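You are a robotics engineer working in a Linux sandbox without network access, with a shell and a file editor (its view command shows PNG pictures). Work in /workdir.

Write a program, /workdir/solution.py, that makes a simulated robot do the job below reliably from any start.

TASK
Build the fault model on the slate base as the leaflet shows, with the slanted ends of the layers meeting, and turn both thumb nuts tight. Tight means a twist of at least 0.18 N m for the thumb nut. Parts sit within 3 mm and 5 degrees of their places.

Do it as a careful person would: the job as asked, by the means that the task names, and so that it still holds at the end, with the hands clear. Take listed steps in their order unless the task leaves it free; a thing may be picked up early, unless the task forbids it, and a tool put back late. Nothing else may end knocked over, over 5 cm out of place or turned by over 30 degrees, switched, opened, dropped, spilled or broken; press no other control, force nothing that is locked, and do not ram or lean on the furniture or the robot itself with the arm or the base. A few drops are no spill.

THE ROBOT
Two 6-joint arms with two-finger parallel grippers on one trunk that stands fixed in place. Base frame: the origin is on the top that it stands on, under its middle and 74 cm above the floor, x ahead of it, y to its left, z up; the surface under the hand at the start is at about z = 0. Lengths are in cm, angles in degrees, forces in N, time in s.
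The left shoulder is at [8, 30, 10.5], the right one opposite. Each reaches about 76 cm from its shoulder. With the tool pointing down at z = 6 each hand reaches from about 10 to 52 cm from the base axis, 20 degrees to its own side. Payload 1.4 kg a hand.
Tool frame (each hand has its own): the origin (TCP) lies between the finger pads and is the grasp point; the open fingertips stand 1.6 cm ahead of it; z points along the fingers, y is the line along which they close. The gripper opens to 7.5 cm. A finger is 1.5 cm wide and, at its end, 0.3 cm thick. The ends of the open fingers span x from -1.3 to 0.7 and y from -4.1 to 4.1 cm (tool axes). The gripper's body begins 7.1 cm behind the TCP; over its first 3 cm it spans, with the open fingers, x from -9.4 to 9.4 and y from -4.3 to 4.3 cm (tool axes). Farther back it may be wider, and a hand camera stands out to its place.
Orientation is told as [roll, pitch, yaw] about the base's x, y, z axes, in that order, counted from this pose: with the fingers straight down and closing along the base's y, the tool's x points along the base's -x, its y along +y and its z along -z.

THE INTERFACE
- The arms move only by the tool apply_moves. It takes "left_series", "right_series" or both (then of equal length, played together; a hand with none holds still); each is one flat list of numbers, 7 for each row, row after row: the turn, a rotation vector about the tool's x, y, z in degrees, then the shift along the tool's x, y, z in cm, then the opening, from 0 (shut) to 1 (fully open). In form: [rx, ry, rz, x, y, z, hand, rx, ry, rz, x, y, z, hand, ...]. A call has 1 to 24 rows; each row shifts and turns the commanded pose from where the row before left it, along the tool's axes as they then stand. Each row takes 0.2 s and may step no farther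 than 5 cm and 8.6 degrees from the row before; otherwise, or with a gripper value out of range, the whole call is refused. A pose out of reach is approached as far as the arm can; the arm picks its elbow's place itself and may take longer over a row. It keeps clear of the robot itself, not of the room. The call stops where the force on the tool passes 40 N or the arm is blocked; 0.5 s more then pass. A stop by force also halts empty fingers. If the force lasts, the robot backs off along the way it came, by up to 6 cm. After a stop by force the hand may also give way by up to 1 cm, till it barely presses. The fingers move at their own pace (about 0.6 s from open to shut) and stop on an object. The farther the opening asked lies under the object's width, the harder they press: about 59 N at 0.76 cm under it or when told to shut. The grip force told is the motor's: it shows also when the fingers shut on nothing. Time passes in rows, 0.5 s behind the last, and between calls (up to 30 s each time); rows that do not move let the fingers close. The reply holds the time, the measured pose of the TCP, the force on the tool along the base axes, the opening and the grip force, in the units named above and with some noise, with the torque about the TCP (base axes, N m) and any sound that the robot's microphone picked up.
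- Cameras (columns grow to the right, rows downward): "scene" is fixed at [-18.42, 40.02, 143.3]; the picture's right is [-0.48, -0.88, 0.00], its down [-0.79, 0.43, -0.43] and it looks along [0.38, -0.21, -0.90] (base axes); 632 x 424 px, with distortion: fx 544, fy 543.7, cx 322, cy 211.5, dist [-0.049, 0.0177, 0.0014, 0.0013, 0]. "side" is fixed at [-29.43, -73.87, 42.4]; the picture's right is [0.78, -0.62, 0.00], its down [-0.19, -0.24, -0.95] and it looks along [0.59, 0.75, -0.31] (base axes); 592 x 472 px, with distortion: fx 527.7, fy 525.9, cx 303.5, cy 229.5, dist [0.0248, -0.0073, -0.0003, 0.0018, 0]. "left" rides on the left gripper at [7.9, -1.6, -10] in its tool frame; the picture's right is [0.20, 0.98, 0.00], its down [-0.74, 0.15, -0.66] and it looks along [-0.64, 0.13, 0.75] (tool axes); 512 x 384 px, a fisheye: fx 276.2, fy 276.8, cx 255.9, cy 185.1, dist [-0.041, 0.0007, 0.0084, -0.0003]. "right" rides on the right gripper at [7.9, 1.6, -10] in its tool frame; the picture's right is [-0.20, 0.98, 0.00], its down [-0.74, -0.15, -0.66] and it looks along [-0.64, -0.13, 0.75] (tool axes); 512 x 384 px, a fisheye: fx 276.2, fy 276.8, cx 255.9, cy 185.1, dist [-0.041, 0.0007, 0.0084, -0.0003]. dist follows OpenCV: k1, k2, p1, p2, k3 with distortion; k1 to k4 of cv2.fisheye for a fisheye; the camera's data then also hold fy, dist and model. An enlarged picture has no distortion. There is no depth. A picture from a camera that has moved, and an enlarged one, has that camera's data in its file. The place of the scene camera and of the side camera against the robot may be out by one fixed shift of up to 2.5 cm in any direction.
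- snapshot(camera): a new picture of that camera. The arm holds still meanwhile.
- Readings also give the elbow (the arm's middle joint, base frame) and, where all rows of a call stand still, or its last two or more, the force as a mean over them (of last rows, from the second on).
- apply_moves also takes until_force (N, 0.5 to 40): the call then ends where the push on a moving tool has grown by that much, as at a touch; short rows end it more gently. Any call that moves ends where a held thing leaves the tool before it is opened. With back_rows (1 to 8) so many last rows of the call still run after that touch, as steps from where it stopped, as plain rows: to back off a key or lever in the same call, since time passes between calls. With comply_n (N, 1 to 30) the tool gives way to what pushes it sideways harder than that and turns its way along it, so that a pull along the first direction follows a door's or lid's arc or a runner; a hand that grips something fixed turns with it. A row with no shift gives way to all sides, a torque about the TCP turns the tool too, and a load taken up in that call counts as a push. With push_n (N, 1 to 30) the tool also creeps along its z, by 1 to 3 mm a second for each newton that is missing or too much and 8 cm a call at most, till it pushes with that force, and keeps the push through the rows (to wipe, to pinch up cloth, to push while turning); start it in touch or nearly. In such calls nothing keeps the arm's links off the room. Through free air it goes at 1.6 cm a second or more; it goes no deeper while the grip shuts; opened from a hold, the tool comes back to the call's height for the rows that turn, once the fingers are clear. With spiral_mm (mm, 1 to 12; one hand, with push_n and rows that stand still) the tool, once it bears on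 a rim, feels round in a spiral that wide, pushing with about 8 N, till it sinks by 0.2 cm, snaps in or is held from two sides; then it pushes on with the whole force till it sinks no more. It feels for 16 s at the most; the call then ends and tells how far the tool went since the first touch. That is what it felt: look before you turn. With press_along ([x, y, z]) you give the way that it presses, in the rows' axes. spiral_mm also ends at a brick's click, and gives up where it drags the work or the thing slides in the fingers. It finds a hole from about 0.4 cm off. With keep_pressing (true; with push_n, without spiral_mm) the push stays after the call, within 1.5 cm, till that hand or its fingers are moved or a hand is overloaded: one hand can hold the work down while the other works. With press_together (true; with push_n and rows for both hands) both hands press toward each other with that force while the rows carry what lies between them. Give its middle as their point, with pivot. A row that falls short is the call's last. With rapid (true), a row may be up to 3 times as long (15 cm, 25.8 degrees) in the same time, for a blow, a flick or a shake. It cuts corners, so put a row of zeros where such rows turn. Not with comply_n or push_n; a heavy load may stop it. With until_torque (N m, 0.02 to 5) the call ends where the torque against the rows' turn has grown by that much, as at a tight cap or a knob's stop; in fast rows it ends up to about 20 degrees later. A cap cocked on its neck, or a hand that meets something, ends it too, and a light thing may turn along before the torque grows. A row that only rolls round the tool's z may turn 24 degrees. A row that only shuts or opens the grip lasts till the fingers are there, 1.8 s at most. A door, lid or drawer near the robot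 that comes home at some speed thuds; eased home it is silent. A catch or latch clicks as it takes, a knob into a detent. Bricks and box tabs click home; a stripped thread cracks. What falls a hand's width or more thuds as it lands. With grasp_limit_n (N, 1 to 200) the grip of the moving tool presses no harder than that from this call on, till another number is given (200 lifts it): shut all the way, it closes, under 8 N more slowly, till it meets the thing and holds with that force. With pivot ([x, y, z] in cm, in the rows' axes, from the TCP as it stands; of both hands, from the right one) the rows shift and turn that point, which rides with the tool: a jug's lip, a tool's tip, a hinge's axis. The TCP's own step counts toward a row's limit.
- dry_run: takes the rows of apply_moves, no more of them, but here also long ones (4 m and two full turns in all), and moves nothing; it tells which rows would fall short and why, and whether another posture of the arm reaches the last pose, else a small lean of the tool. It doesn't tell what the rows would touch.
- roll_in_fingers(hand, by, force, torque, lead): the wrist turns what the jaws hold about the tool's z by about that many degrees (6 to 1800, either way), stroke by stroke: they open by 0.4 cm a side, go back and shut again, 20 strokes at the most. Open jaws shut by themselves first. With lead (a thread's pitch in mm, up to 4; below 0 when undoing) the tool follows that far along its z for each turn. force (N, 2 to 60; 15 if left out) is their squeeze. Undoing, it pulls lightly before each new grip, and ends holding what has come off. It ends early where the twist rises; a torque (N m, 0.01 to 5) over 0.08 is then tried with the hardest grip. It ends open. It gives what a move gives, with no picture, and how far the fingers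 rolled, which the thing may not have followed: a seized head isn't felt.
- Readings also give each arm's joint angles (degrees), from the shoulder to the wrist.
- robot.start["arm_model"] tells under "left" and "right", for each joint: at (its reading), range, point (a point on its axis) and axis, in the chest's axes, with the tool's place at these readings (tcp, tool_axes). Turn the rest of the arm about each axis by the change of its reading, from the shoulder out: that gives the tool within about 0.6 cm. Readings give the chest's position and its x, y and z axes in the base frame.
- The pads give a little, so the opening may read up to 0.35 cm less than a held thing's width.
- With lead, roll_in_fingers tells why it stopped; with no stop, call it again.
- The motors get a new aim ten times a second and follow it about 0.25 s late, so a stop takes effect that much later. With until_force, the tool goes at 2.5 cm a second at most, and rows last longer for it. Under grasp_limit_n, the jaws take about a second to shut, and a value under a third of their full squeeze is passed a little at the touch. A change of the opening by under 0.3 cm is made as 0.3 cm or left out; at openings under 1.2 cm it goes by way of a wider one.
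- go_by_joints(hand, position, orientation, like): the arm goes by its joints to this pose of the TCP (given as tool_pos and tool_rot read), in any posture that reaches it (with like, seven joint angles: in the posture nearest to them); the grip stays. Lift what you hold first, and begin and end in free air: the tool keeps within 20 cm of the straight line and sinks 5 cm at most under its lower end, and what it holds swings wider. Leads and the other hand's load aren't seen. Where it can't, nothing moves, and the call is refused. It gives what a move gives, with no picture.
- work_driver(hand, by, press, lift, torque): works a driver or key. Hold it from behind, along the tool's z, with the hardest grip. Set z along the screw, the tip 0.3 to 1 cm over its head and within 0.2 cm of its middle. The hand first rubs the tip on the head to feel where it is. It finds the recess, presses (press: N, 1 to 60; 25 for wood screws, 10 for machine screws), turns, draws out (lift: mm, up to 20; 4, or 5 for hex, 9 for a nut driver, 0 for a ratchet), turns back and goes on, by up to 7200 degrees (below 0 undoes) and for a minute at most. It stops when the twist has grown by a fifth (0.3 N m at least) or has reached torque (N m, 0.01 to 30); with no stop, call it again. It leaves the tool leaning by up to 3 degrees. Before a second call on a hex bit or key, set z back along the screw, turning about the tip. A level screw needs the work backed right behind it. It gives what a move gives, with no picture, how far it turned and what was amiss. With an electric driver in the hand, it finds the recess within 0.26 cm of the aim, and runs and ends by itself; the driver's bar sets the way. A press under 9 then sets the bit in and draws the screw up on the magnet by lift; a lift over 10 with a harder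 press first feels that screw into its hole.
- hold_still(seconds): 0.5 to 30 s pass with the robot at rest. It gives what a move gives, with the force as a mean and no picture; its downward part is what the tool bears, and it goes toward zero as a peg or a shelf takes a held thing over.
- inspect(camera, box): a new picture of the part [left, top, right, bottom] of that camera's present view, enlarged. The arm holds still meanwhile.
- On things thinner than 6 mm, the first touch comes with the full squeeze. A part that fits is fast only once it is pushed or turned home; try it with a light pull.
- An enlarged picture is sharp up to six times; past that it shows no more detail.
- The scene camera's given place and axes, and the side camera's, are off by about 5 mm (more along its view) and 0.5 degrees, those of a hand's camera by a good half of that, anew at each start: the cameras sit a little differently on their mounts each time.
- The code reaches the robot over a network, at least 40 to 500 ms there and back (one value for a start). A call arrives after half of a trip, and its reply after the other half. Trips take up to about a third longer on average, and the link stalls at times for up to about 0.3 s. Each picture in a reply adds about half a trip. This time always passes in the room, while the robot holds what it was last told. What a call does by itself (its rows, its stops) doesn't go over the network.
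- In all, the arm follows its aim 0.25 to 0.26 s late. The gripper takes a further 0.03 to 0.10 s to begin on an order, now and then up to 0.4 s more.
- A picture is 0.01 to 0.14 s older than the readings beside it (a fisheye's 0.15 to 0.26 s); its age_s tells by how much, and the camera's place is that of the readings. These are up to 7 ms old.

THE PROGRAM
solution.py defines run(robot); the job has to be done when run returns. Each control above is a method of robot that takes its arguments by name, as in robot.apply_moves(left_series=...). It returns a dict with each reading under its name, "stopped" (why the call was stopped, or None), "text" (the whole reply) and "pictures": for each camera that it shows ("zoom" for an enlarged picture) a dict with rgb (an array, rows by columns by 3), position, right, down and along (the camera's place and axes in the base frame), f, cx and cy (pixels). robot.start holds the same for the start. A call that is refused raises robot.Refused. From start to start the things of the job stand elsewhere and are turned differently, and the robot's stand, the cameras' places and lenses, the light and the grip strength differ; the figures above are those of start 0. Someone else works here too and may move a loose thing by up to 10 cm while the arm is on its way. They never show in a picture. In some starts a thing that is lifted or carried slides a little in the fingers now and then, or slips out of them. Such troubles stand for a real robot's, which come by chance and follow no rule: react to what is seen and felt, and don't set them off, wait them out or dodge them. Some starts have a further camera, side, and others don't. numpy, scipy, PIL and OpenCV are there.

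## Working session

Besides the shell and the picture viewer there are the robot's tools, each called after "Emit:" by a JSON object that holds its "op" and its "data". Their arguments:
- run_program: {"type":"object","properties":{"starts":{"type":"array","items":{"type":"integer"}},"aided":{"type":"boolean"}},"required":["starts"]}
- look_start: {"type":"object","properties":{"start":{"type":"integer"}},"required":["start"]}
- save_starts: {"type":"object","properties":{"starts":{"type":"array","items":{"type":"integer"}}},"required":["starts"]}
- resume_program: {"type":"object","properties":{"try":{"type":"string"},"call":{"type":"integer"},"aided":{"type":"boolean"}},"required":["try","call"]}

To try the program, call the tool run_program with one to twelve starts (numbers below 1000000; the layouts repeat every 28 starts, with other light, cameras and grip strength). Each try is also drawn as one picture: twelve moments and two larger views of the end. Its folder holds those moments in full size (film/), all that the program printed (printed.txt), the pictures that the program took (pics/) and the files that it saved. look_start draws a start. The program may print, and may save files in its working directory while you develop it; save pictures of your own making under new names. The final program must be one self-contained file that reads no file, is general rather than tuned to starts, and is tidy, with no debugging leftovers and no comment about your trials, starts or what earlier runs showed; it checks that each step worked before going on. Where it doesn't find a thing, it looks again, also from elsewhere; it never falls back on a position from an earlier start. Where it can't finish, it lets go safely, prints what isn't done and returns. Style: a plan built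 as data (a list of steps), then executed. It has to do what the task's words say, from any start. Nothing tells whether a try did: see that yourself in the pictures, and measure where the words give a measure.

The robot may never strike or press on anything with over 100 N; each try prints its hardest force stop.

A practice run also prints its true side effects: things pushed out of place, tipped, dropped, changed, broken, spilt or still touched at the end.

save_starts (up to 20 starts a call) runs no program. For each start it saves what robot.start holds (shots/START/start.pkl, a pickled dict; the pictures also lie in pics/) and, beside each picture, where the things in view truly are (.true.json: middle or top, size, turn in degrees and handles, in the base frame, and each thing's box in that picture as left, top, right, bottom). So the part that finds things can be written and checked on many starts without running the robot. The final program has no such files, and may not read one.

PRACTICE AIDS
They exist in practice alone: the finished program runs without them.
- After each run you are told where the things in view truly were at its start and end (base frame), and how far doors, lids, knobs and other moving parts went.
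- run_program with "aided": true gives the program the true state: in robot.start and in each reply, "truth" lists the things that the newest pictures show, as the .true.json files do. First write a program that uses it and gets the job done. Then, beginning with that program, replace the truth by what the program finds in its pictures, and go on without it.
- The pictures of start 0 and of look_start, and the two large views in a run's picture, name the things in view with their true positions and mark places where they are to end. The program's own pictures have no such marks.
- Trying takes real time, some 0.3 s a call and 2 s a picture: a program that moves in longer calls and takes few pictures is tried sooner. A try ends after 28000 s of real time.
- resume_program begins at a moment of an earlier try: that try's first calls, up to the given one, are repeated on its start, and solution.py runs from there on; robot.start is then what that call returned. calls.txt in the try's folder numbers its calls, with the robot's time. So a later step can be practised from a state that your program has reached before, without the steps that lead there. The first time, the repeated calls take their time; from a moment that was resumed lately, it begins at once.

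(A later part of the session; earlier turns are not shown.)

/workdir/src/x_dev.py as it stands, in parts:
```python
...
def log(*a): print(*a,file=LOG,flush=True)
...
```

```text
Trouble with the step to find the base and the leaflet: can't multiply sequence by non-int of type 'numpy.bool'
Trouble with the step to find the base and the leaflet: can't multiply sequence by non-int of type 'numpy.bool'
Trouble with the step to find the base and the leaflet: can't multiply sequence by non-int of type 'numpy.bool'
Trouble with the step to find the base and the leaflet: can't multiply sequence by non-int of type 'numpy.bool'
Trouble with the step to find the base and the leaflet: can't multiply sequence by non-int of type 'numpy.bool'
Trouble with the step to find the base and the leaflet: can't multiply sequence by non-int of type 'numpy.bool'
Trouble with the step to find the base and the leaflet: can't multiply sequence by non-int of type 'numpy.bool'
Trouble with the step to find the base and the leaflet: can't multiply sequence by non-int of type 'numpy.bool'
Trouble with the step to let go: can't multiply sequence by non-int of type 'numpy.bool'
Trouble with the step to let go: can't multiply sequence by non-int of type 'numpy.bool'
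Trouble with the step to let go: can't multiply sequence by non-int of type 'numpy.bool'
Trouble with the step to let go: can't multiply sequence by non-int of type 'numpy.bool'
Trouble with the step to let go: can't multiply sequence by non-int of type 'numpy.bool'
Trouble with the step to let go: can't multiply sequence by non-int of type 'numpy.bool'
Trouble with the step to let go: can't multiply sequence by non-int of type 'numpy.bool'
Trouble with the step to let go: can't multiply sequence by non-int of type 'numpy.bool'
Not done: find the base and the leaflet; get to know the left arm; get to know the right arm; read the base's label; find the parts; put the left pink layer on its rods; put the left red layer on its rods; put the left black layer on its rods; put the left blue layer on its rods; put the left cream layer on its rods; put the left green layer on its rods; put the right red layer on its rods; put the right black layer on its rods; put the right blue layer on its rods; put the right cream layer on its rods; put the right yellow layer on its rods; put the right green layer on its rods; screw the left thumb nut tight; screw the right thumb nut tight; take the hands clear.

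start 62: the program ran to its end; ended at 106 s after 68 calls; force stops 0; side effects: none; picture: runs/023_start62/film.png
truly, at the start (base frame, cm): slate base middle [35.6, 10.3, 6.7], turned -91.0 degrees; pink layer middle [38.4, 33.0, 1.2], turned -12.0 degrees; red layer middle [50.9, -40.9, 0.8], turned 111.0 degrees; black layer middle [51.9, 44.6, 0.7], turned 108.0 degrees; blue layer middle [27.4, -9.4, 0.8], turned 14.0 degrees; cream layer middle [17.7, 48.0, 1.0], turned 20.0 degrees; green layer middle [15.2, -22.5, 0.7], turned -179.0 degrees; red layer middle [51.4, -21.7, 0.8], turned -114.0 degrees; black layer middle [23.4, 35.2, 0.7], turned -161.0 degrees; blue layer middle [32.5, -20.9, 0.8], turned -97.0 degrees; cream layer middle [14.0, 15.6, 1.0], turned 121.0 degrees; yellow layer middle [21.8, -35.1, 1.2], turned 27.0 degrees; green layer middle [46.6, 20.7, 0.7], turned -89.0 degrees; thumb nut middle [39.9, 40.0, 0.7], turned 16.0 degrees; thumb nut middle [42.7, -10.8, 0.7], turned 176.0 degrees; leaflet middle [60.9, 7.9, 13.3], turned -93.0 degrees
truly, at the end (base frame, cm): slate base middle [35.6, 10.3, 6.7], turned -91.0 degrees; pink layer middle [38.4, 33.0, 1.2], turned -12.0 degrees; red layer middle [50.9, -40.9, 0.8], turned 111.0 degrees; black layer middle [51.9, 44.6, 0.7], turned 108.0 degrees; blue layer middle [27.4, -9.4, 0.8], turned 14.0 degrees; cream layer middle [17.7, 48.0, 1.0], turned 20.0 degrees; green layer middle [15.2, -22.5, 0.7], turned -179.0 degrees; red layer middle [51.4, -21.7, 0.8], turned -114.0 degrees; black layer middle [23.4, 35.2, 0.7], turned -161.0 degrees; blue layer middle [32.5, -20.9, 0.8], turned -97.0 degrees; cream layer middle [14.0, 15.6, 1.0], turned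 121.0 degrees; yellow layer middle [21.8, -35.1, 1.2], turned 27.0 degrees; green layer middle [46.6, 20.7, 0.7], turned -89.0 degrees; thumb nut middle [39.9, 40.0, 0.7], turned 16.0 degrees; thumb nut middle [42.7, -10.8, 0.7], turned 176.0 degrees
Trouble with the step to find the base and the leaflet: can't multiply sequence by non-int of type 'numpy.bool'
Trouble with the step to find the base and the leaflet: can't multiply sequence by non-int of type 'numpy.bool'
Trouble with the step to find the base and the leaflet: can't multiply sequence by non-int of type 'numpy.bool'
Trouble with the step to find the base and the leaflet: can't multiply sequence by non-int of type 'numpy.bool'
Trouble with the step to find the base and the leaflet: can't multiply sequence by non-int of type 'numpy.bool'
Trouble with the step to find the base and the leaflet: can't multiply sequence by non-int of type 'numpy.bool'
Trouble with the step to find the base and the leaflet: can't multiply sequence by non-int of type 'numpy.bool'
Trouble with the step to find the base and the leaflet: can't multiply sequence by non-int of type 'numpy.bool'
Trouble with the step to let go: can't multiply sequence by non-int of type 'numpy.bool'
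Trouble with the step to let go: can't multiply sequence by non-int of type 'numpy.bool'
Trouble with the step to let go: can't multiply sequence by non-int of type 'numpy.bool'
Trouble with the step to let go: can't multiply sequence by non-int of type 'numpy.bool'
Trouble with the step to let go: can't multiply sequence by non-int of type 'numpy.bool'
Trouble with the step to let go: can't multiply sequence by non-int of type 'numpy.bool'
Trouble with the step to let go: can't multiply sequence by non-int of type 'numpy.bool'
Trouble with the step to let go: can't multiply sequence by non-int of type 'numpy.bool'
Not done: find the base and the leaflet; get to know the left arm; get to know the right arm; read the base's label; find the parts; put the left pink layer on its rods; put the left red layer on its rods; put the left black layer on its rods; put the left blue layer on its rods; put the left cream layer on its rods; put the left green layer on its rods; put the right red layer on its rods; put the right black layer on its rods; put the right blue layer on its rods; put the right cream layer on its rods; put the right yellow layer on its rods; put the right green layer on its rods; screw the left thumb nut tight; screw the right thumb nut tight; take the hands clear.

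start 63: the program ran to its end; ended at 82 s after 68 calls; force stops 0; side effects: none; picture: runs/023_start63/film.png
truly, at the start (base frame, cm): slate base middle [36.9, -13.8, 6.7], turned -82.0 degrees; pink layer middle [44.4, 10.5, 1.2], turned 16.0 degrees; red layer middle [45.4, -55.2, 0.8], turned -154.0 degrees; black layer middle [52.7, 25.7, 0.7], turned -140.0 degrees; blue layer middle [35.3, -43.3, 0.8], turned -59.0 degrees; cream layer middle [12.6, 8.5, 1.0], turned 20.0 degrees; green layer middle [22.6, -35.7, 0.7], turned 69.0 degrees; red layer middle [47.3, -39.3, 0.8], turned 130.0 degrees; black layer middle [28.4, 34.4, 0.7], turned 9.0 degrees; blue layer middle [22.0, -48.3, 0.8], turned 0.0 degrees; cream layer middle [31.0, 7.5, 1.0], turned 66.0 degrees; yellow layer middle [21.5, -15.7, 1.2], turned 175.0 degrees; green layer middle [20.6, -4.4, 0.7], turned 0.0 degrees; thumb nut middle [10.1, -9.3, 0.7], turned -27.0 degrees; thumb nut middle [50.7, -14.9, 0.7], turned -175.0 degrees; leaflet middle [64.8, -14.5, 13.3], turned -87.0 degrees
truly, at the end (base frame, cm): slate base middle [36.9, -13.8, 6.7], turned -82.0 degrees; pink layer middle [44.4, 10.5, 1.2], turned 16.0 degrees; red layer middle [45.4, -55.2, 0.8], turned -154.0 degrees; black layer middle [52.7, 25.7, 0.7], turned -140.0 degrees; blue layer middle [35.3, -43.3, 0.8], turned -59.0 degrees; cream layer middle [12.6, 8.5, 1.0], turned 20.0 degrees; green layer middle [22.6, -35.7, 0.7], turned 69.0 degrees; red layer middle [47.3, -39.3, 0.8], turned 130.0 degrees; black layer middle [28.4, 34.4, 0.7], turned 9.0 degrees; blue layer middle [22.0, -48.3, 0.8], turned 0.0 degrees; cream layer middle [31.0, 7.5, 1.0], turned 66.0 degrees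; yellow layer middle [21.5, -15.7, 1.2], turned 175.0 degrees; green layer middle [20.6, -4.4, 0.7], turned 0.0 degrees; thumb nut middle [10.1, -9.3, 0.7], turned -27.0 degrees; thumb nut middle [50.7, -14.9, 0.7], turned -175.0 degrees; plaster spine middle [27.6, 64.9, 3.0], turned -84.0 degrees
Trouble with the step to find the base and the leaflet: can't multiply sequence by non-int of type 'numpy.bool'
Trouble with the step to find the base and the leaflet: can't multiply sequence by non-int of type 'numpy.bool'
Trouble with the step to find the base and the leaflet: can't multiply sequence by non-int of type 'numpy.bool'
Trouble with the step to find the base and the leaflet: can't multiply sequence by non-int of type 'numpy.bool'
Trouble with the step to find the base and the leaflet: can't multiply sequence by non-int of type 'numpy.bool'
Trouble with the step to find the base and the leaflet: can't multiply sequence by non-int of type 'numpy.bool'
Trouble with the step to find the base and the leaflet: can't multiply sequence by non-int of type 'numpy.bool'
Trouble with the step to find the base and the leaflet: can't multiply sequence by non-int of type 'numpy.bool'
Trouble with the step to let go: can't multiply sequence by non-int of type 'numpy.bool'
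Trouble with the step to let go: can't multiply sequence by non-int of type 'numpy.bool'
Trouble with the step to let go: can't multiply sequence by non-int of type 'numpy.bool'
Trouble with the step to let go: can't multiply sequence by non-int of type 'numpy.bool'
Trouble with the step to let go: can't multiply sequence by non-int of type 'numpy.bool'
Trouble with the step to let go: can't multiply sequence by non-int of type 'numpy.bool'
Trouble with the step to let go: can't multiply sequence by non-int of type 'numpy.bool'
Trouble with the step to let go: can't multiply sequence by non-int of type 'numpy.bool'
Not done: find the base and the leaflet; get to know the left arm; get to know the right arm; read the base's label; find the parts; put the left pink layer on its rods; put the left red layer on its rods; put the left black layer on its rods; put the left blue layer on its rods; put the left cream layer on its rods; put the left green layer on its rods; put the right red layer on its rods; put the right black layer on its rods; put the right blue layer on its rods; put the right cream layer on its rods; put the right yellow layer on its rods; put the right green layer on its rods; screw the left thumb nut tight; screw the right thumb nut tight; take the hands clear.

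start 64: the program ran to its end; ended at 94 s after 68 calls; force stops 0; side effects: none; picture: runs/023_start64/film.png
truly, at the start (base frame, cm): slate base middle [36.8, 20.1, 6.7], turned -97.0 degrees; pink layer middle [31.6, 52.8, 1.2], turned -113.0 degrees; red layer middle [30.3, -22.5, 0.8], turned 120.0 degrees; black layer middle [53.5, 56.3, 0.7], turned -124.0 degrees; blue layer middle [59.3, -17.7, 0.8], turned 133.0 degrees; cream layer middle [14.2, 49.3, 1.0], turned -13.0 degrees; green layer middle [9.6, -6.8, 0.7], turned 164.0 degrees; red layer middle [33.5, -4.1, 0.8], turned -82.0 degrees; black layer middle [16.8, 59.5, 0.7], turned -12.0 degrees; blue layer middle [15.4, 3.1, 0.8], turned 24.0 degrees; cream layer middle [20.6, 30.4, 1.0], turned -162.0 degrees; yellow layer middle [44.0, -4.0, 1.2], turned -98.0 degrees; green layer middle [41.3, 43.7, 0.7], turned 82.0 degrees; thumb nut middle [23.0, 15.3, 0.7], turned -77.0 degrees; thumb nut middle [30.3, 39.5, 0.7], turned 125.0 degrees; leaflet middle [63.7, 21.6, 13.3], turned -95.0 degrees
truly, at the end (base frame, cm): slate base middle [36.8, 20.1, 6.7], turned -97.0 degrees; pink layer middle [31.6, 52.8, 1.2], turned -113.0 degrees; red layer middle [30.3, -22.5, 0.8], turned 120.0 degrees; black layer middle [53.5, 56.3, 0.7], turned -124.0 degrees; blue layer middle [59.3, -17.7, 0.8], turned 133.0 degrees; cream layer middle [14.2, 49.3, 1.0], turned -13.0 degrees; green layer middle [9.6, -6.8, 0.7], turned 164.0 degrees; red layer middle [33.5, -4.1, 0.8], turned -82.0 degrees; black layer middle [16.8, 59.5, 0.7], turned -12.0 degrees; blue layer middle [15.4, 3.1, 0.8], turned 24.0 degrees; cream layer middle [20.6, 30.4, 1.0], turned -162.0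 degrees; yellow layer middle [44.0, -4.0, 1.2], turned -98.0 degrees; green layer middle [41.3, 43.7, 0.7], turned 82.0 degrees; thumb nut middle [23.0, 15.3, 0.7], turned -77.0 degrees; thumb nut middle [30.3, 39.5, 0.7], turned 125.0 degrees; post nut middle [19.1, -93.4, 5.9], turned -93.0 degrees
Trouble with the step to find the base and the leaflet: can't multiply sequence by non-int of type 'numpy.bool'
Trouble with the step to find the base and the leaflet: can't multiply sequence by non-int of type 'numpy.bool'
Trouble with the step to find the base and the leaflet: can't multiply sequence by non-int of type 'numpy.bool'
Trouble with the step to find the base and the leaflet: can't multiply sequence by non-int of type 'numpy.bool'
Trouble with the step to find the base and the leaflet: can't multiply sequence by non-int of type 'numpy.bool'
Trouble with the step to find the base and the leaflet: can't multiply sequence by non-int of type 'numpy.bool'
Trouble with the step to find the base and the leaflet: can't multiply sequence by non-int of type 'numpy.bool'
Trouble with the step to find the base and the leaflet: can't multiply sequence by non-int of type 'numpy.bool'
Trouble with the step to let go: can't multiply sequence by non-int of type 'numpy.bool'
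Trouble with the step to let go: can't multiply sequence by non-int of type 'numpy.bool'
Trouble with the step to let go: can't multiply sequence by non-int of type 'numpy.bool'
Trouble with the step to let go: can't multiply sequence by non-int of type 'numpy.bool'
Trouble with the step to let go: can't multiply sequence by non-int of type 'numpy.bool'
Trouble with the step to let go: can't multiply sequence by non-int of type 'numpy.bool'
Trouble with the step to let go: can't multiply sequence by non-int of type 'numpy.bool'
Trouble with the step to let go: can't multiply sequence by non-int of type 'numpy.bool'
Not done: find the base and the leaflet; get to know the left arm; get to know the right arm; read the base's label; find the parts; put the left pink layer on its rods; put the left red layer on its rods; put the left black layer on its rods; put the left blue layer on its rods; put the left cream layer on its rods; put the left green layer on its rods; put the right red layer on its rods; put the right black layer on its rods; put the right blue layer on its rods; put the right cream layer on its rods; put the right yellow layer on its rods; put the right green layer on its rods; screw the left thumb nut tight; screw the right thumb nut tight; take the hands clear.

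start 65: the program ran to its end; ended at 91 s after 68 calls; force stops 0; side effects: none; picture: runs/023_start65/film.png
truly, at the start (base frame, cm): slate base middle [39.4, 17.9, 6.7], turned -100.0 degrees; pink layer middle [18.4, 28.7, 1.2], turned -46.0 degrees; red layer middle [19.6, -24.6, 0.8], turned -24.0 degrees; black layer middle [49.8, 65.9, 0.7], turned -26.0 degrees; blue layer middle [13.4, -7.4, 0.8], turned 92.0 degrees; cream layer middle [11.8, 53.6, 1.0], turned -87.0 degrees; green layer middle [29.3, -3.6, 0.7], turned 153.0 degrees; red layer middle [10.4, 13.5, 0.8], turned 138.0 degrees; black layer middle [50.4, 46.9, 0.7], turned 77.0 degrees; blue layer middle [40.5, -14.0, 0.8], turned -46.0 degrees; cream layer middle [26.3, 48.3, 1.0], turned -40.0 degrees; yellow layer middle [57.7, -14.1, 1.2], turned -141.0 degrees; green layer middle [42.0, 49.5, 0.7], turned -111.0 degrees; thumb nut middle [41.3, -1.5, 0.7], turned -23.0 degrees; thumb nut middle [28.3, 16.2, 0.7], turned 20.0 degrees; leaflet middle [61.4, 16.8, 13.3], turned -101.0 degrees
truly, at the end (base frame, cm): slate base middle [39.4, 17.9, 6.7], turned -100.0 degrees; pink layer middle [18.4, 28.7, 1.2], turned -46.0 degrees; red layer middle [19.6, -24.6, 0.8], turned -24.0 degrees; black layer middle [49.8, 65.9, 0.7], turned -26.0 degrees; blue layer middle [13.4, -7.4, 0.8], turned 92.0 degrees; cream layer middle [11.8, 53.6, 1.0], turned -87.0 degrees; green layer middle [29.3, -3.6, 0.7], turned 153.0 degrees; red layer middle [10.4, 13.5, 0.8], turned 138.0 degrees; black layer middle [50.4, 46.9, 0.7], turned 77.0 degrees; blue layer middle [40.5, -14.0, 0.8], turned -46.0 degrees; cream layer middle [26.3, 48.3, 1.0], turned -40.0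 degrees; yellow layer middle [57.7, -14.1, 1.2], turned -141.0 degrees; green layer middle [42.0, 49.5, 0.7], turned -111.0 degrees; thumb nut middle [41.3, -1.5, 0.7], turned -23.0 degrees; thumb nut middle [28.3, 16.2, 0.7], turned 20.0 degrees; post nut middle [12.7, -91.2, 5.9], turned -96.0 degrees
Trouble with the step to find the base and the leaflet: can't multiply sequence by non-int of type 'numpy.bool'
Trouble with the step to find the base and the leaflet: can't multiply sequence by non-int of type 'numpy.bool'
Trouble with the step to find the base and the leaflet: can't multiply sequence by non-int of type 'numpy.bool'
Trouble with the step to find the base and the leaflet: can't multiply sequence by non-int of type 'numpy.bool'
Trouble with the step to find the base and the leaflet: can't multiply sequence by non-int of type 'numpy.bool'
Trouble with the step to find the base and the leaflet: can't multiply sequence by non-int of type 'numpy.bool'
Trouble with the step to find the base and the leaflet: can't multiply sequence by non-int of type 'numpy.bool'
Trouble with the step to find the base and the leaflet: can't multiply sequence by non-int of type 'numpy.bool'
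Trouble with the step to let go: can't multiply sequence by non-int of type 'numpy.bool'
Trouble with the step to let go: can't multiply sequence by non-int of type 'numpy.bool'
Trouble with the step to let go: can't multiply sequence by non-int of type 'numpy.bool'
Trouble with the step to let go: can't multiply sequence by non-int of type 'numpy.bool'
Trouble with the step to let go: can't multiply sequence by non-int of type 'numpy.bool'
Trouble with the step to let go: can't multiply sequence by non-int of type 'numpy.bool'
Trouble with the step to let go: can't multiply sequence by non-int of type 'numpy.bool'
Trouble with the step to let go: can't multiply sequence by non-int of type 'numpy.bool'
Not done: find the base and the leaflet; get to know the left arm; get to know the right arm; read the base's label; find the parts; put the left pink layer on its rods; put the left red layer on its rods; put the left black layer on its rods; put the left blue layer on its rods; put the left cream layer on its rods; put the left green layer on its rods; put the right red layer on its rods; put the right black layer on its rods; put the right blue layer on its rods; put the right cream layer on its rods; put the right yellow layer on its rods; put the right green layer on its rods; screw the left thumb nut tight; screw the right thumb nut tight; take the hands clear.

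start 77: the program ran to its end; ended at 114 s after 68 calls; force stops 0; side effects: none; picture: runs/023_start77/film.png
truly, at the start (base frame, cm): slate base middle [40.3, -11.6, 6.7], turned 106.0 degrees; pink layer middle [28.5, 13.4, 1.2], turned 64.0 degrees; red layer middle [49.9, -53.0, 0.8], turned 22.0 degrees; black layer middle [49.8, 23.0, 0.7], turned 144.0 degrees; blue layer middle [22.6, -10.8, 0.8], turned -7.0 degrees; cream layer middle [16.2, 22.9, 1.0], turned 87.0 degrees; green layer middle [14.7, -44.6, 0.7], turned 162.0 degrees; red layer middle [25.2, -22.5, 0.8], turned -7.0 degrees; black layer middle [33.3, 32.8, 0.7], turned 94.0 degrees; blue layer middle [34.6, -46.8, 0.8], turned -79.0 degrees; cream layer middle [14.4, 8.4, 1.0], turned -28.0 degrees; yellow layer middle [45.3, -40.5, 1.2], turned 95.0 degrees; green layer middle [37.7, 16.4, 0.7], turned -84.0 degrees; thumb nut middle [21.8, -32.3, 0.7], turned 42.0 degrees; thumb nut middle [13.4, -21.3, 0.7], turned 8.0 degrees; leaflet middle [61.5, -8.6, 13.3], turned -83.0 degrees
truly, at the end (base frame, cm): slate base middle [40.3, -11.6, 6.7], turned 106.0 degrees; pink layer middle [28.5, 13.4, 1.2], turned 64.0 degrees; red layer middle [49.9, -53.0, 0.8], turned 22.0 degrees; black layer middle [49.8, 23.0, 0.7], turned 144.0 degrees; blue layer middle [22.6, -10.8, 0.8], turned -7.0 degrees; cream layer middle [16.2, 22.9, 1.0], turned 87.0 degrees; green layer middle [14.7, -44.6, 0.7], turned 162.0 degrees; red layer middle [25.2, -22.5, 0.8], turned -7.0 degrees; black layer middle [33.3, 32.8, 0.7], turned 94.0 degrees; blue layer middle [34.6, -46.8, 0.8], turned -79.0 degrees; cream layer middle [14.4, 8.4, 1.0], turned -28.0 degrees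; yellow layer middle [45.3, -40.5, 1.2], turned 95.0 degrees; green layer middle [37.7, 16.4, 0.7], turned -84.0 degrees; thumb nut middle [21.8, -32.3, 0.7], turned 42.0 degrees; thumb nut middle [13.4, -21.3, 0.7], turned 8.0 degrees; plaster spine middle [23.9, 67.2, 3.0], turned -83.0 degrees
Trouble with the step to find the base and the leaflet: can't multiply sequence by non-int of type 'numpy.bool'
Trouble with the step to find the base and the leaflet: can't multiply sequence by non-int of type 'numpy.bool'
Trouble with the step to find the base and the leaflet: can't multiply sequence by non-int of type 'numpy.bool'
Trouble with the step to find the base and the leaflet: can't multiply sequence by non-int of type 'numpy.bool'
Trouble with the step to find the base and the leaflet: can't multiply sequence by non-int of type 'numpy.bool'
Trouble with the step to find the base and the leaflet: can't multiply sequence by non-int of type 'numpy.bool'
Trouble with the step to find the base and the leaflet: can't multiply sequence by non-int of type 'numpy.bool'
Trouble with the step to find the base and the leaflet: can't multiply sequence by non-int of type 'numpy.bool'
Trouble with the step to let go: can't multiply sequence by non-int of type 'numpy.bool'
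Trouble with the step to let go: can't multiply sequence by non-int of type 'numpy.bool'
Trouble with the step to let go: can't multiply sequence by non-int of type 'numpy.bool'
Trouble with the step to let go: can't multiply sequence by non-int of type 'numpy.bool'
Trouble with the step to let go: can't multiply sequence by non-int of type 'numpy.bool'
Trouble with the step to let go: can't multiply sequence by non-int of type 'numpy.bool'
Trouble with the step to let go: can't multiply sequence by non-int of type 'numpy.bool'
Trouble with the step to let go: can't multiply sequence by non-int of type 'numpy.bool'
Not done: find the base and the leaflet; get to know the left arm; get to know the right arm; read the base's label; find the parts; put the left pink layer on its rods; put the left red layer on its rods; put the left black layer on its rods; put the left blue layer on its rods; put the left cream layer on its rods; put the left green layer on its rods; put the right red layer on its rods; put the right black layer on its rods; put the right blue layer on its rods; put the right cream layer on its rods; put the right yellow layer on its rods; put the right green layer on its rods; screw the left thumb nut tight; screw the right thumb nut tight; take the hands clear.

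start 81: the program ran to its end; ended at 85 s after 68 calls; force stops 0; side effects: none; picture: runs/023_start81/film.png
truly, at the start (base frame, cm): slate base middle [30.3, -6.8, 6.7], turned -83.0 degrees; pink layer middle [22.9, 22.7, 1.2], turned 62.0 degrees; red layer middle [34.2, -41.2, 0.8], turned 20.0 degrees; black layer middle [35.6, 25.4, 0.7], turned -61.0 degrees; blue layer middle [43.7, -55.6, 0.8], turned 53.0 degrees; cream layer middle [5.0, 12.4, 1.0], turned -168.0 degrees; green layer middle [44.5, -24.1, 0.7], turned -69.0 degrees; red layer middle [16.5, -19.7, 0.8], turned 31.0 degrees; black layer middle [52.4, 25.6, 0.7], turned 134.0 degrees; blue layer middle [53.1, -40.4, 0.8], turned -170.0 degrees; cream layer middle [22.0, 39.5, 1.0], turned -139.0 degrees; yellow layer middle [45.0, -7.8, 1.2], turned -83.0 degrees; green layer middle [14.9, -0.9, 0.7], turned 18.0 degrees; thumb nut middle [25.0, 11.9, 0.7], turned 30.0 degrees; thumb nut middle [43.5, 2.9, 0.7], turned -33.0 degrees; leaflet middle [60.1, -5.9, 13.3], turned -83.0 degrees
truly, at the end (base frame, cm): slate base middle [30.3, -6.8, 6.7], turned -83.0 degrees; pink layer middle [22.9, 22.7, 1.2], turned 62.0 degrees; red layer middle [34.2, -41.2, 0.8], turned 20.0 degrees; black layer middle [35.6, 25.4, 0.7], turned -61.0 degrees; blue layer middle [43.7, -55.6, 0.8], turned 53.0 degrees; cream layer middle [5.0, 12.4, 1.0], turned -168.0 degrees; green layer middle [44.5, -24.1, 0.7], turned -69.0 degrees; red layer middle [16.5, -19.7, 0.8], turned 31.0 degrees; black layer middle [52.4, 25.6, 0.7], turned 134.0 degrees; blue layer middle [53.1, -40.4, 0.8], turned -170.0 degrees; cream layer middle [22.0, 39.5, 1.0], turned -139.0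 degrees; yellow layer middle [45.0, -7.8, 1.2], turned -83.0 degrees; green layer middle [14.9, -0.9, 0.7], turned 18.0 degrees; thumb nut middle [25.0, 11.9, 0.7], turned 30.0 degrees; thumb nut middle [43.5, 2.9, 0.7], turned -33.0 degrees; plaster spine middle [22.3, 70.0, 3.0], turned -84.0 degrees
Trouble with the step to find the base and the leaflet: can't multiply sequence by non-int of type 'numpy.bool'
Trouble with the step to find the base and the leaflet: can't multiply sequence by non-int of type 'numpy.bool'
Trouble with the step to find the base and the leaflet: can't multiply sequence by non-int of type 'numpy.bool'
Trouble with the step to find the base and the leaflet: can't multiply sequence by non-int of type 'numpy.bool'
Trouble with the step to find the base and the leaflet: can't multiply sequence by non-int of type 'numpy.bool'
Trouble with the step to find the base and the leaflet: can't multiply sequence by non-int of type 'numpy.bool'
Trouble with the step to find the base and the leaflet: can't multiply sequence by non-int of type 'numpy.bool'
Trouble with the step to find the base and the leaflet: can't multiply sequence by non-int of type 'numpy.bool'
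Trouble with the step to let go: can't multiply sequence by non-int of type 'numpy.bool'
Trouble with the step to let go: can't multiply sequence by non-int of type 'numpy.bool'
Trouble with the step to let go: can't multiply sequence by non-int of type 'numpy.bool'
Trouble with the step to let go: can't multiply sequence by non-int of type 'numpy.bool'
Trouble with the step to let go: can't multiply sequence by non-int of type 'numpy.bool'
Trouble with the step to let go: can't multiply sequence by non-int of type 'numpy.bool'
Trouble with the step to let go: can't multiply sequence by non-int of type 'numpy.bool'
Trouble with the step to let go: can't multiply sequence by non-int of type 'numpy.bool'
Not done: find the base and the leaflet; get to know the left arm; get to know the right arm; read the base's label; find the parts; put the left pink layer on its rods; put the left red layer on its rods; put the left black layer on its rods; put the left blue layer on its rods; put the left cream layer on its rods; put the left green layer on its rods; put the right red layer on its rods; put the right black layer on its rods; put the right blue layer on its rods; put the right cream layer on its rods; put the right yellow layer on its rods; put the right green layer on its rods; screw the left thumb nut tight; screw the right thumb nut tight; take the hands clear.
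```

```bash
cd /workdir; cat > summ.sh <<'E'
for d in runs/$1_*; do echo "$d $(grep '==' $d/log.txt | tail -1)"; grep -E "TROUBLE|Error" $d/log.txt | sed 's/; the commanded pose is now the measured one//; s/TROUBLE/  T/' | cut -c1-130 | head -${2:-9}; done
E
bash summ.sh 023 0
```

```text
runs/023_start56 == let go 7 100.0 real 137
runs/023_start57 == let go 7 78.3 real 115
runs/023_start58 == let go 7 104.7 real 139
runs/023_start59 == let go 7 102.7 real 136
runs/023_start60 == let go 7 90.1 real 126
runs/023_start61 == let go 7 101.2 real 131
runs/023_start62 == let go 7 100.4 real 143
runs/023_start63 == let go 7 78.8 real 115
runs/023_start64 == let go 7 89.3 real 134
runs/023_start65 == let go 7 86.9 real 131
runs/023_start77 == let go 7 107.4 real 148
runs/023_start81 == let go 7 81.4 real 123
```

```bash
cd /workdir && ls && ls src && wc -l src/* && cat src/i_afind.py
```

```text
ba.py
build.sh
col.py
dev.py
fake.py
guard.pkl
log.txt
mont.py
pics
plan_test.py
runs
shots
solution.py
src
start0
summ.sh
t_cal.py
t_find.py
t_guard.py
t_guard2.py
tab.py
a_geom.py
b_cam.py
c_shapes.py
d_fit.py
e_room.py
f_calib.py
g_arm.py
h_room.py
i_afind.py
i_calibrate.py
j_skills.py
k_layers.py
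l_nuts.py
m_plan.py
x_base.py
x_col.py
x_dev.py
x_exp1.py
x_exp10.py
x_exp2.py
x_exp3.py
x_exp4.py
x_exp5.py
x_exp6.py
x_exp7.py
x_exp8.py
x_exp9.py
   155 src/a_geom.py
    60 src/b_cam.py
   248 src/c_shapes.py
   178 src/d_fit.py
    81 src/e_room.py
   185 src/f_calib.py
   261 src/g_arm.py
   162 src/h_room.py
   182 src/i_afind.py
    62 src/i_calibrate.py
   155 src/j_skills.py
   145 src/k_layers.py
   158 src/l_nuts.py
    91 src/m_plan.py
    40 src/x_base.py
    27 src/x_col.py
    74 src/x_dev.py
    31 src/x_exp1.py
    32 src/x_exp10.py
    28 src/x_exp2.py
    38 src/x_exp3.py
    52 src/x_exp4.py
    21 src/x_exp5.py
    25 src/x_exp6.py
    45 src/x_exp7.py
    27 src/x_exp8.py
    15 src/x_exp9.py
  2578 total
# ---------------------------------------------------------------- finding things

# Colours against that of the table's top, as logarithms: brightness, red over green, green over blue.
TINTS = {"top": (0, 0, 0), "black": (-0.4, -0.02, -0.08), "pink": (0.36, 0.2, -0.03), "red": (-0.2, 0.56, 0.13),
         "blue": (0.02, -0.21, -0.23), "cream": (0.45, 0.01, 0.03), "green": (-0.19, -0.21, 0.39),
         "yellow": (0.11, 0.13, 0.69), "amber": (-0.05, 0.25, 0.45)}
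ARM_LENGTH = 72.0


class Survey:
    """Which tint each pixel of a view has, and which pixels show nothing that is known already."""

    def __init__(self, room, view):
        self.room, self.view, self.suspects = room, view, []
        self.pixels = np.stack(np.meshgrid(np.arange(0.0, view.width, 4), np.arange(0.0, view.height, 4)), -1)
        rays = view.rays(self.pixels) @ view.T[:3, :3].T
        self.ground = view.T[:3, 3] + rays * (view.T[2, 3] / np.maximum(-rays[:, 2:], 0.2))
        self.known = ~in_picture(view, self.pixels.reshape(-1, 2), -1)
        for body, T, grow in view.robot + [(body, T, 1.0) for body, T in room.fixtures]:
            self.cover(body, T, grow)
        ahead = np.linalg.norm(self.ground - (30, 0, 0), axis=1) + 999 * self.known
        near = self.pixels.reshape(-1, 2)[ahead <= max(35, np.percentile(ahead, 15))].astype(int)
        light = np.log(cv2.GaussianBlur(view.levels, (0, 0), 0.7) + 10)
        light -= np.median(light[near[:, 1], near[:, 0]], 0)
        colour = np.dstack([light.mean(2), light[..., 0] - light[..., 1], light[..., 1] - light[..., 2]])
        like = {name: 1 / (1e-3 + np.square((colour - tint) * (0.45, 1, 1)).sum(2)) ** 3 for name, tint in TINTS.items()}
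        total = sum(like.values())
        self.like = {name: (image / total).astype(np.float32) for name, image in like.items()}

    def cover(self, body, T, grow):
        back = inv(T)
        self.known |= body.hides(apply(back, self.view.T[:3, 3]), apply(back, self.ground), grow)

    def match(self, shape, poses):
        """How well a shape's colour fills it, and ends round it, at each pose; and how much of it is in sight."""
        own = sum(self.like[tint] for tint in shape.tints)
        sight = (~self.known).reshape(self.pixels.shape[:2]).astype(np.float32)
        shares = []
        for points, images in ((shape.inside, [own]), (shape.around, [own, self.like["top"]])):
            pixels = self.view.project(points @ np.swapaxes(poses[:, :3, :3], 1, 2) + poses[:, None, :3, 3])
            seen = sample(sight, pixels / 4) * in_picture(self.view, pixels, 0)
            shares += [seen.mean(1)] + [(sample(image, pixels) * seen).sum(1) / (seen.sum(1) + 1e-6) for image in images]
        visible, filled, _, spilt, bare = shares
        return filled * (1 - spilt) * np.minimum(1, bare / shape.bare + 0.01 / shape.bare), visible

    def likeliest(self, shape, tried):
        """The best match of a shape on the table, away from places already tried: its score and its middle's pose."""
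        own, pitch = sum(self.like[tint] for tint in shape.tints), shape.pitch
        grid = np.stack(np.meshgrid(np.arange(0, ARM_LENGTH + 10, pitch), np.arange(-100, 100, pitch), 0), -1)[:, :, 0]
        pixels, places = self.view.project(grid + shape.inside.mean(0) * UP), grid.reshape(-1, 3)
        keep = cdist(places, [arm.kin.foot for arm in self.room.arms]).min(1) < ARM_LENGTH
        if shape.bare > 0.1:
            keep &= cv2.dilate(sample(own, pixels) * in_picture(self.view, pixels), np.ones((3, 3))).ravel() > 0.5
        for T in tried:
            keep &= np.linalg.norm(places - T[:3, 3], axis=1) > 5 * pitch
        places, best = places[keep], (0.0, None)
        for yaw in shape.headings if len(places) else ():
            poses = np.tile(turn(z=yaw) @ shift(-shape.middle[0]), (len(places), 1, 1))
            poses[:, :3, 3] += places
            score, visible = self.match(shape, poses)
            score *= np.clip(2 * visible / shape.in_sight - 1, 0, 1) * (0.9 + 0.1 * visible)
            if score.max() > best[0]:
                best = (score.max(), flat(*places[score.argmax(), :2], yaw))
        return best

    def identify(self, kin, middle):
        """Find out from an enlarged picture which of some like things lies at a pose, and give it its spot."""
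        room, first = self.room, kin[0].shape
        outline = np.vstack([first.around] + [solid.corners for solid in first.solids]) - (first.middle[0], 0, 0)
        view, fits = room.zoom(self.view, apply(middle, outline), 10), []
        doubt = leeway(0.7, 0.7, 5, first.pitch, first.pitch, 0.5)
        for thing, swivel in itertools.product(kin, first.ways_round):
            spot, thing.spot = thing.spot, Guess(middle @ turn(z=swivel) @ shift(-thing.shape.middle[0]))
            fit = locate(view, thing.shape, inv(view.T) @ thing.T, doubt, room.blockers(view, thing))
            fit.world, thing.spot = view.T @ fit.T, spot
            fits.append((fit.merit(thing.shape) - 1e-6 * (spot is not None), thing, fit))
        _, thing, fit = max(fits, key=lambda entry: entry[0])
        note_fit(view, thing, fit)  # dev
        log("    identify", thing.name, *["%.2f/%.3f" % (f.score, f.evidence(t.shape)) for _, t, f in fits])  # dev
        if fit.count >= 20 and fit.score > thing.shape.clear and fit.evidence(thing.shape) > 0.03:
            if thing.spot:
                next(other for other in kin if not other.spot).spot = thing.spot
            room.pin(view, thing, fit)
            for body, T in room.bodies([other for other in room.things if thing not in (other, other.base)]):
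                self.cover(body, T, 0.2)

    def run(self):
        """Forget the spots that are seen to be empty, then look for all that is missing."""
        room = self.room
        for thing in room.layers + room.nuts:
            if thing.spot:
                near = np.array([shift(x, y) @ thing.T for x in (-0.5, 0, 0.5) for y in (-0.5, 0, 0.5)])
                score, visible = self.match(thing.shape, near)
                if visible.min() > 0.95 and score.max() < 0.3:
                    log("    gone", thing.name, score.max())  # dev
                    thing.spot = None
        for body, T in room.bodies():
            self.cover(body, T, 0.2)
        for name in dict.fromkeys(thing.kind for thing in room.missing()):
            kin, tried = [thing for thing in room.loose() if thing.kind == name], []
            while len(tried) < 5 and not all(thing.spot for thing in kin):
                score, middle = max((self.likeliest(thing.shape, tried) for thing in kin), key=lambda entry: entry[0])
                if score < 0.4:
                    break
                log("    candidate", name, round(score, 2), middle[:2, 3], round(yaw_of(middle)))  # dev
                self.identify(kin, middle)
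                tried.append(middle)
                self.suspects += [middle[:3, 3]] * (score > 0.55)

    def explains(self, points):
        """Whether the view shows bare table at each of some points."""
        pixels = self.view.project(points)[None]
        return ((sample(cv2.blur(self.like["top"], (5, 5)), pixels) > 0.7) & in_picture(self.view, pixels))[0]


def park(arm):
    """Swing an arm out to its own side."""
    if abs(arm.q[0] - 95 * arm.outward) > 5 or arm.tool[2, 3] < 12:
        arm.travel(arm.at_polar(95 * arm.outward, 24, 14, 0, -8))


def lookouts(room, arm, suits=lambda T: True):
    """Some free poses over the table to look from."""
    rng, found, obstacles = np.random.default_rng(0), [], room.fixed() + room.bodies()
    for _ in range(20000):
        T = arm.at_polar(*rng.uniform((-110, 16, 8, -110, -40, -12), (110, 45, 24, 110, 10, 12)))
        if (suits(T) and room.table.height(T[:3, 3]) < 10 and arm.margin(T) > 7
                and arm.leeways([T], hand_balls(FULL_OPENING), obstacles)[0] > 5):
            found.append(T)
            if len(found) == 80:
                break
    return found


def well_seen(T, points):
    """Which points on the table the camera of a hand at pose T sees steeply, and not behind the fingers."""
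    rays = apply(inv(T), points) - CAMERA * (1, 0, 1)
    distance = np.linalg.norm(rays, axis=1)
    rays /= distance[:, None]
    return ((distance < 50) & (rays @ (-0.64, 0, 0.77) > 0.8) & (rays @ (-0.75, 0, 0.66) < 0.93)
            & (rays @ T[2, :3] < -0.6))


def search(room, wanted):
    """Look for all that is missing, from above and then from the hands, till the wanted things are found."""
    cells = dots(np.arange(3, ARM_LENGTH, 3.0), np.arange(-90, 91, 3.0), 0)
    unseen, suspected = np.ones(len(cells)), np.zeros(len(cells), bool)

    def look(arm=None):
        survey = Survey(room, room.snapshot(arm))
        survey.run()
        room.mark_table()
        unseen[survey.explains(cells)] *= 0.2
        for place in survey.suspects:
            near = np.linalg.norm(cells - place, axis=1) < 5
            unseen[near & ~suspected], suspected[near] = 10, True
        unseen[clearance(np.c_[cells, np.zeros(len(cells))], room.bodies()) < 2] = 0
        log("   missing", [thing.name for thing in room.missing()])  # dev
        return not set(wanted) & set(room.missing())

    for arm in room.arms:
        park(arm)
    if look():
        return True
    views = [(arm, T, well_seen(T, cells)) for arm in room.arms for T in lookouts(room, arm)]
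    for _ in range(min(14, len(views))):
        worth = unseen / (1 + np.maximum(room.table.height(cells), 0) / 6) ** 2
        arm, T, seen = views.pop(int(np.argmax([worth @ seen for _, _, seen in views])))
        park(room.other(arm))
        arm.aperture = arm.aperture if arm.load else FULL_OPENING
        if arm.leeways([T], arm.cargo(), room.obstacles(arm))[0] > 3:
            arm.travel(T, 3.0)
            if look(arm) or look():
                return True
        unseen[seen] *= 0.1
    return False


def find(room, *things):
    """Make sure that the places of some things are known."""
    if set(things) & set(room.missing()) and not search(room, things):
        raise Trouble("not found: " + ", ".join(thing.name for thing in things if not thing.placed))
```

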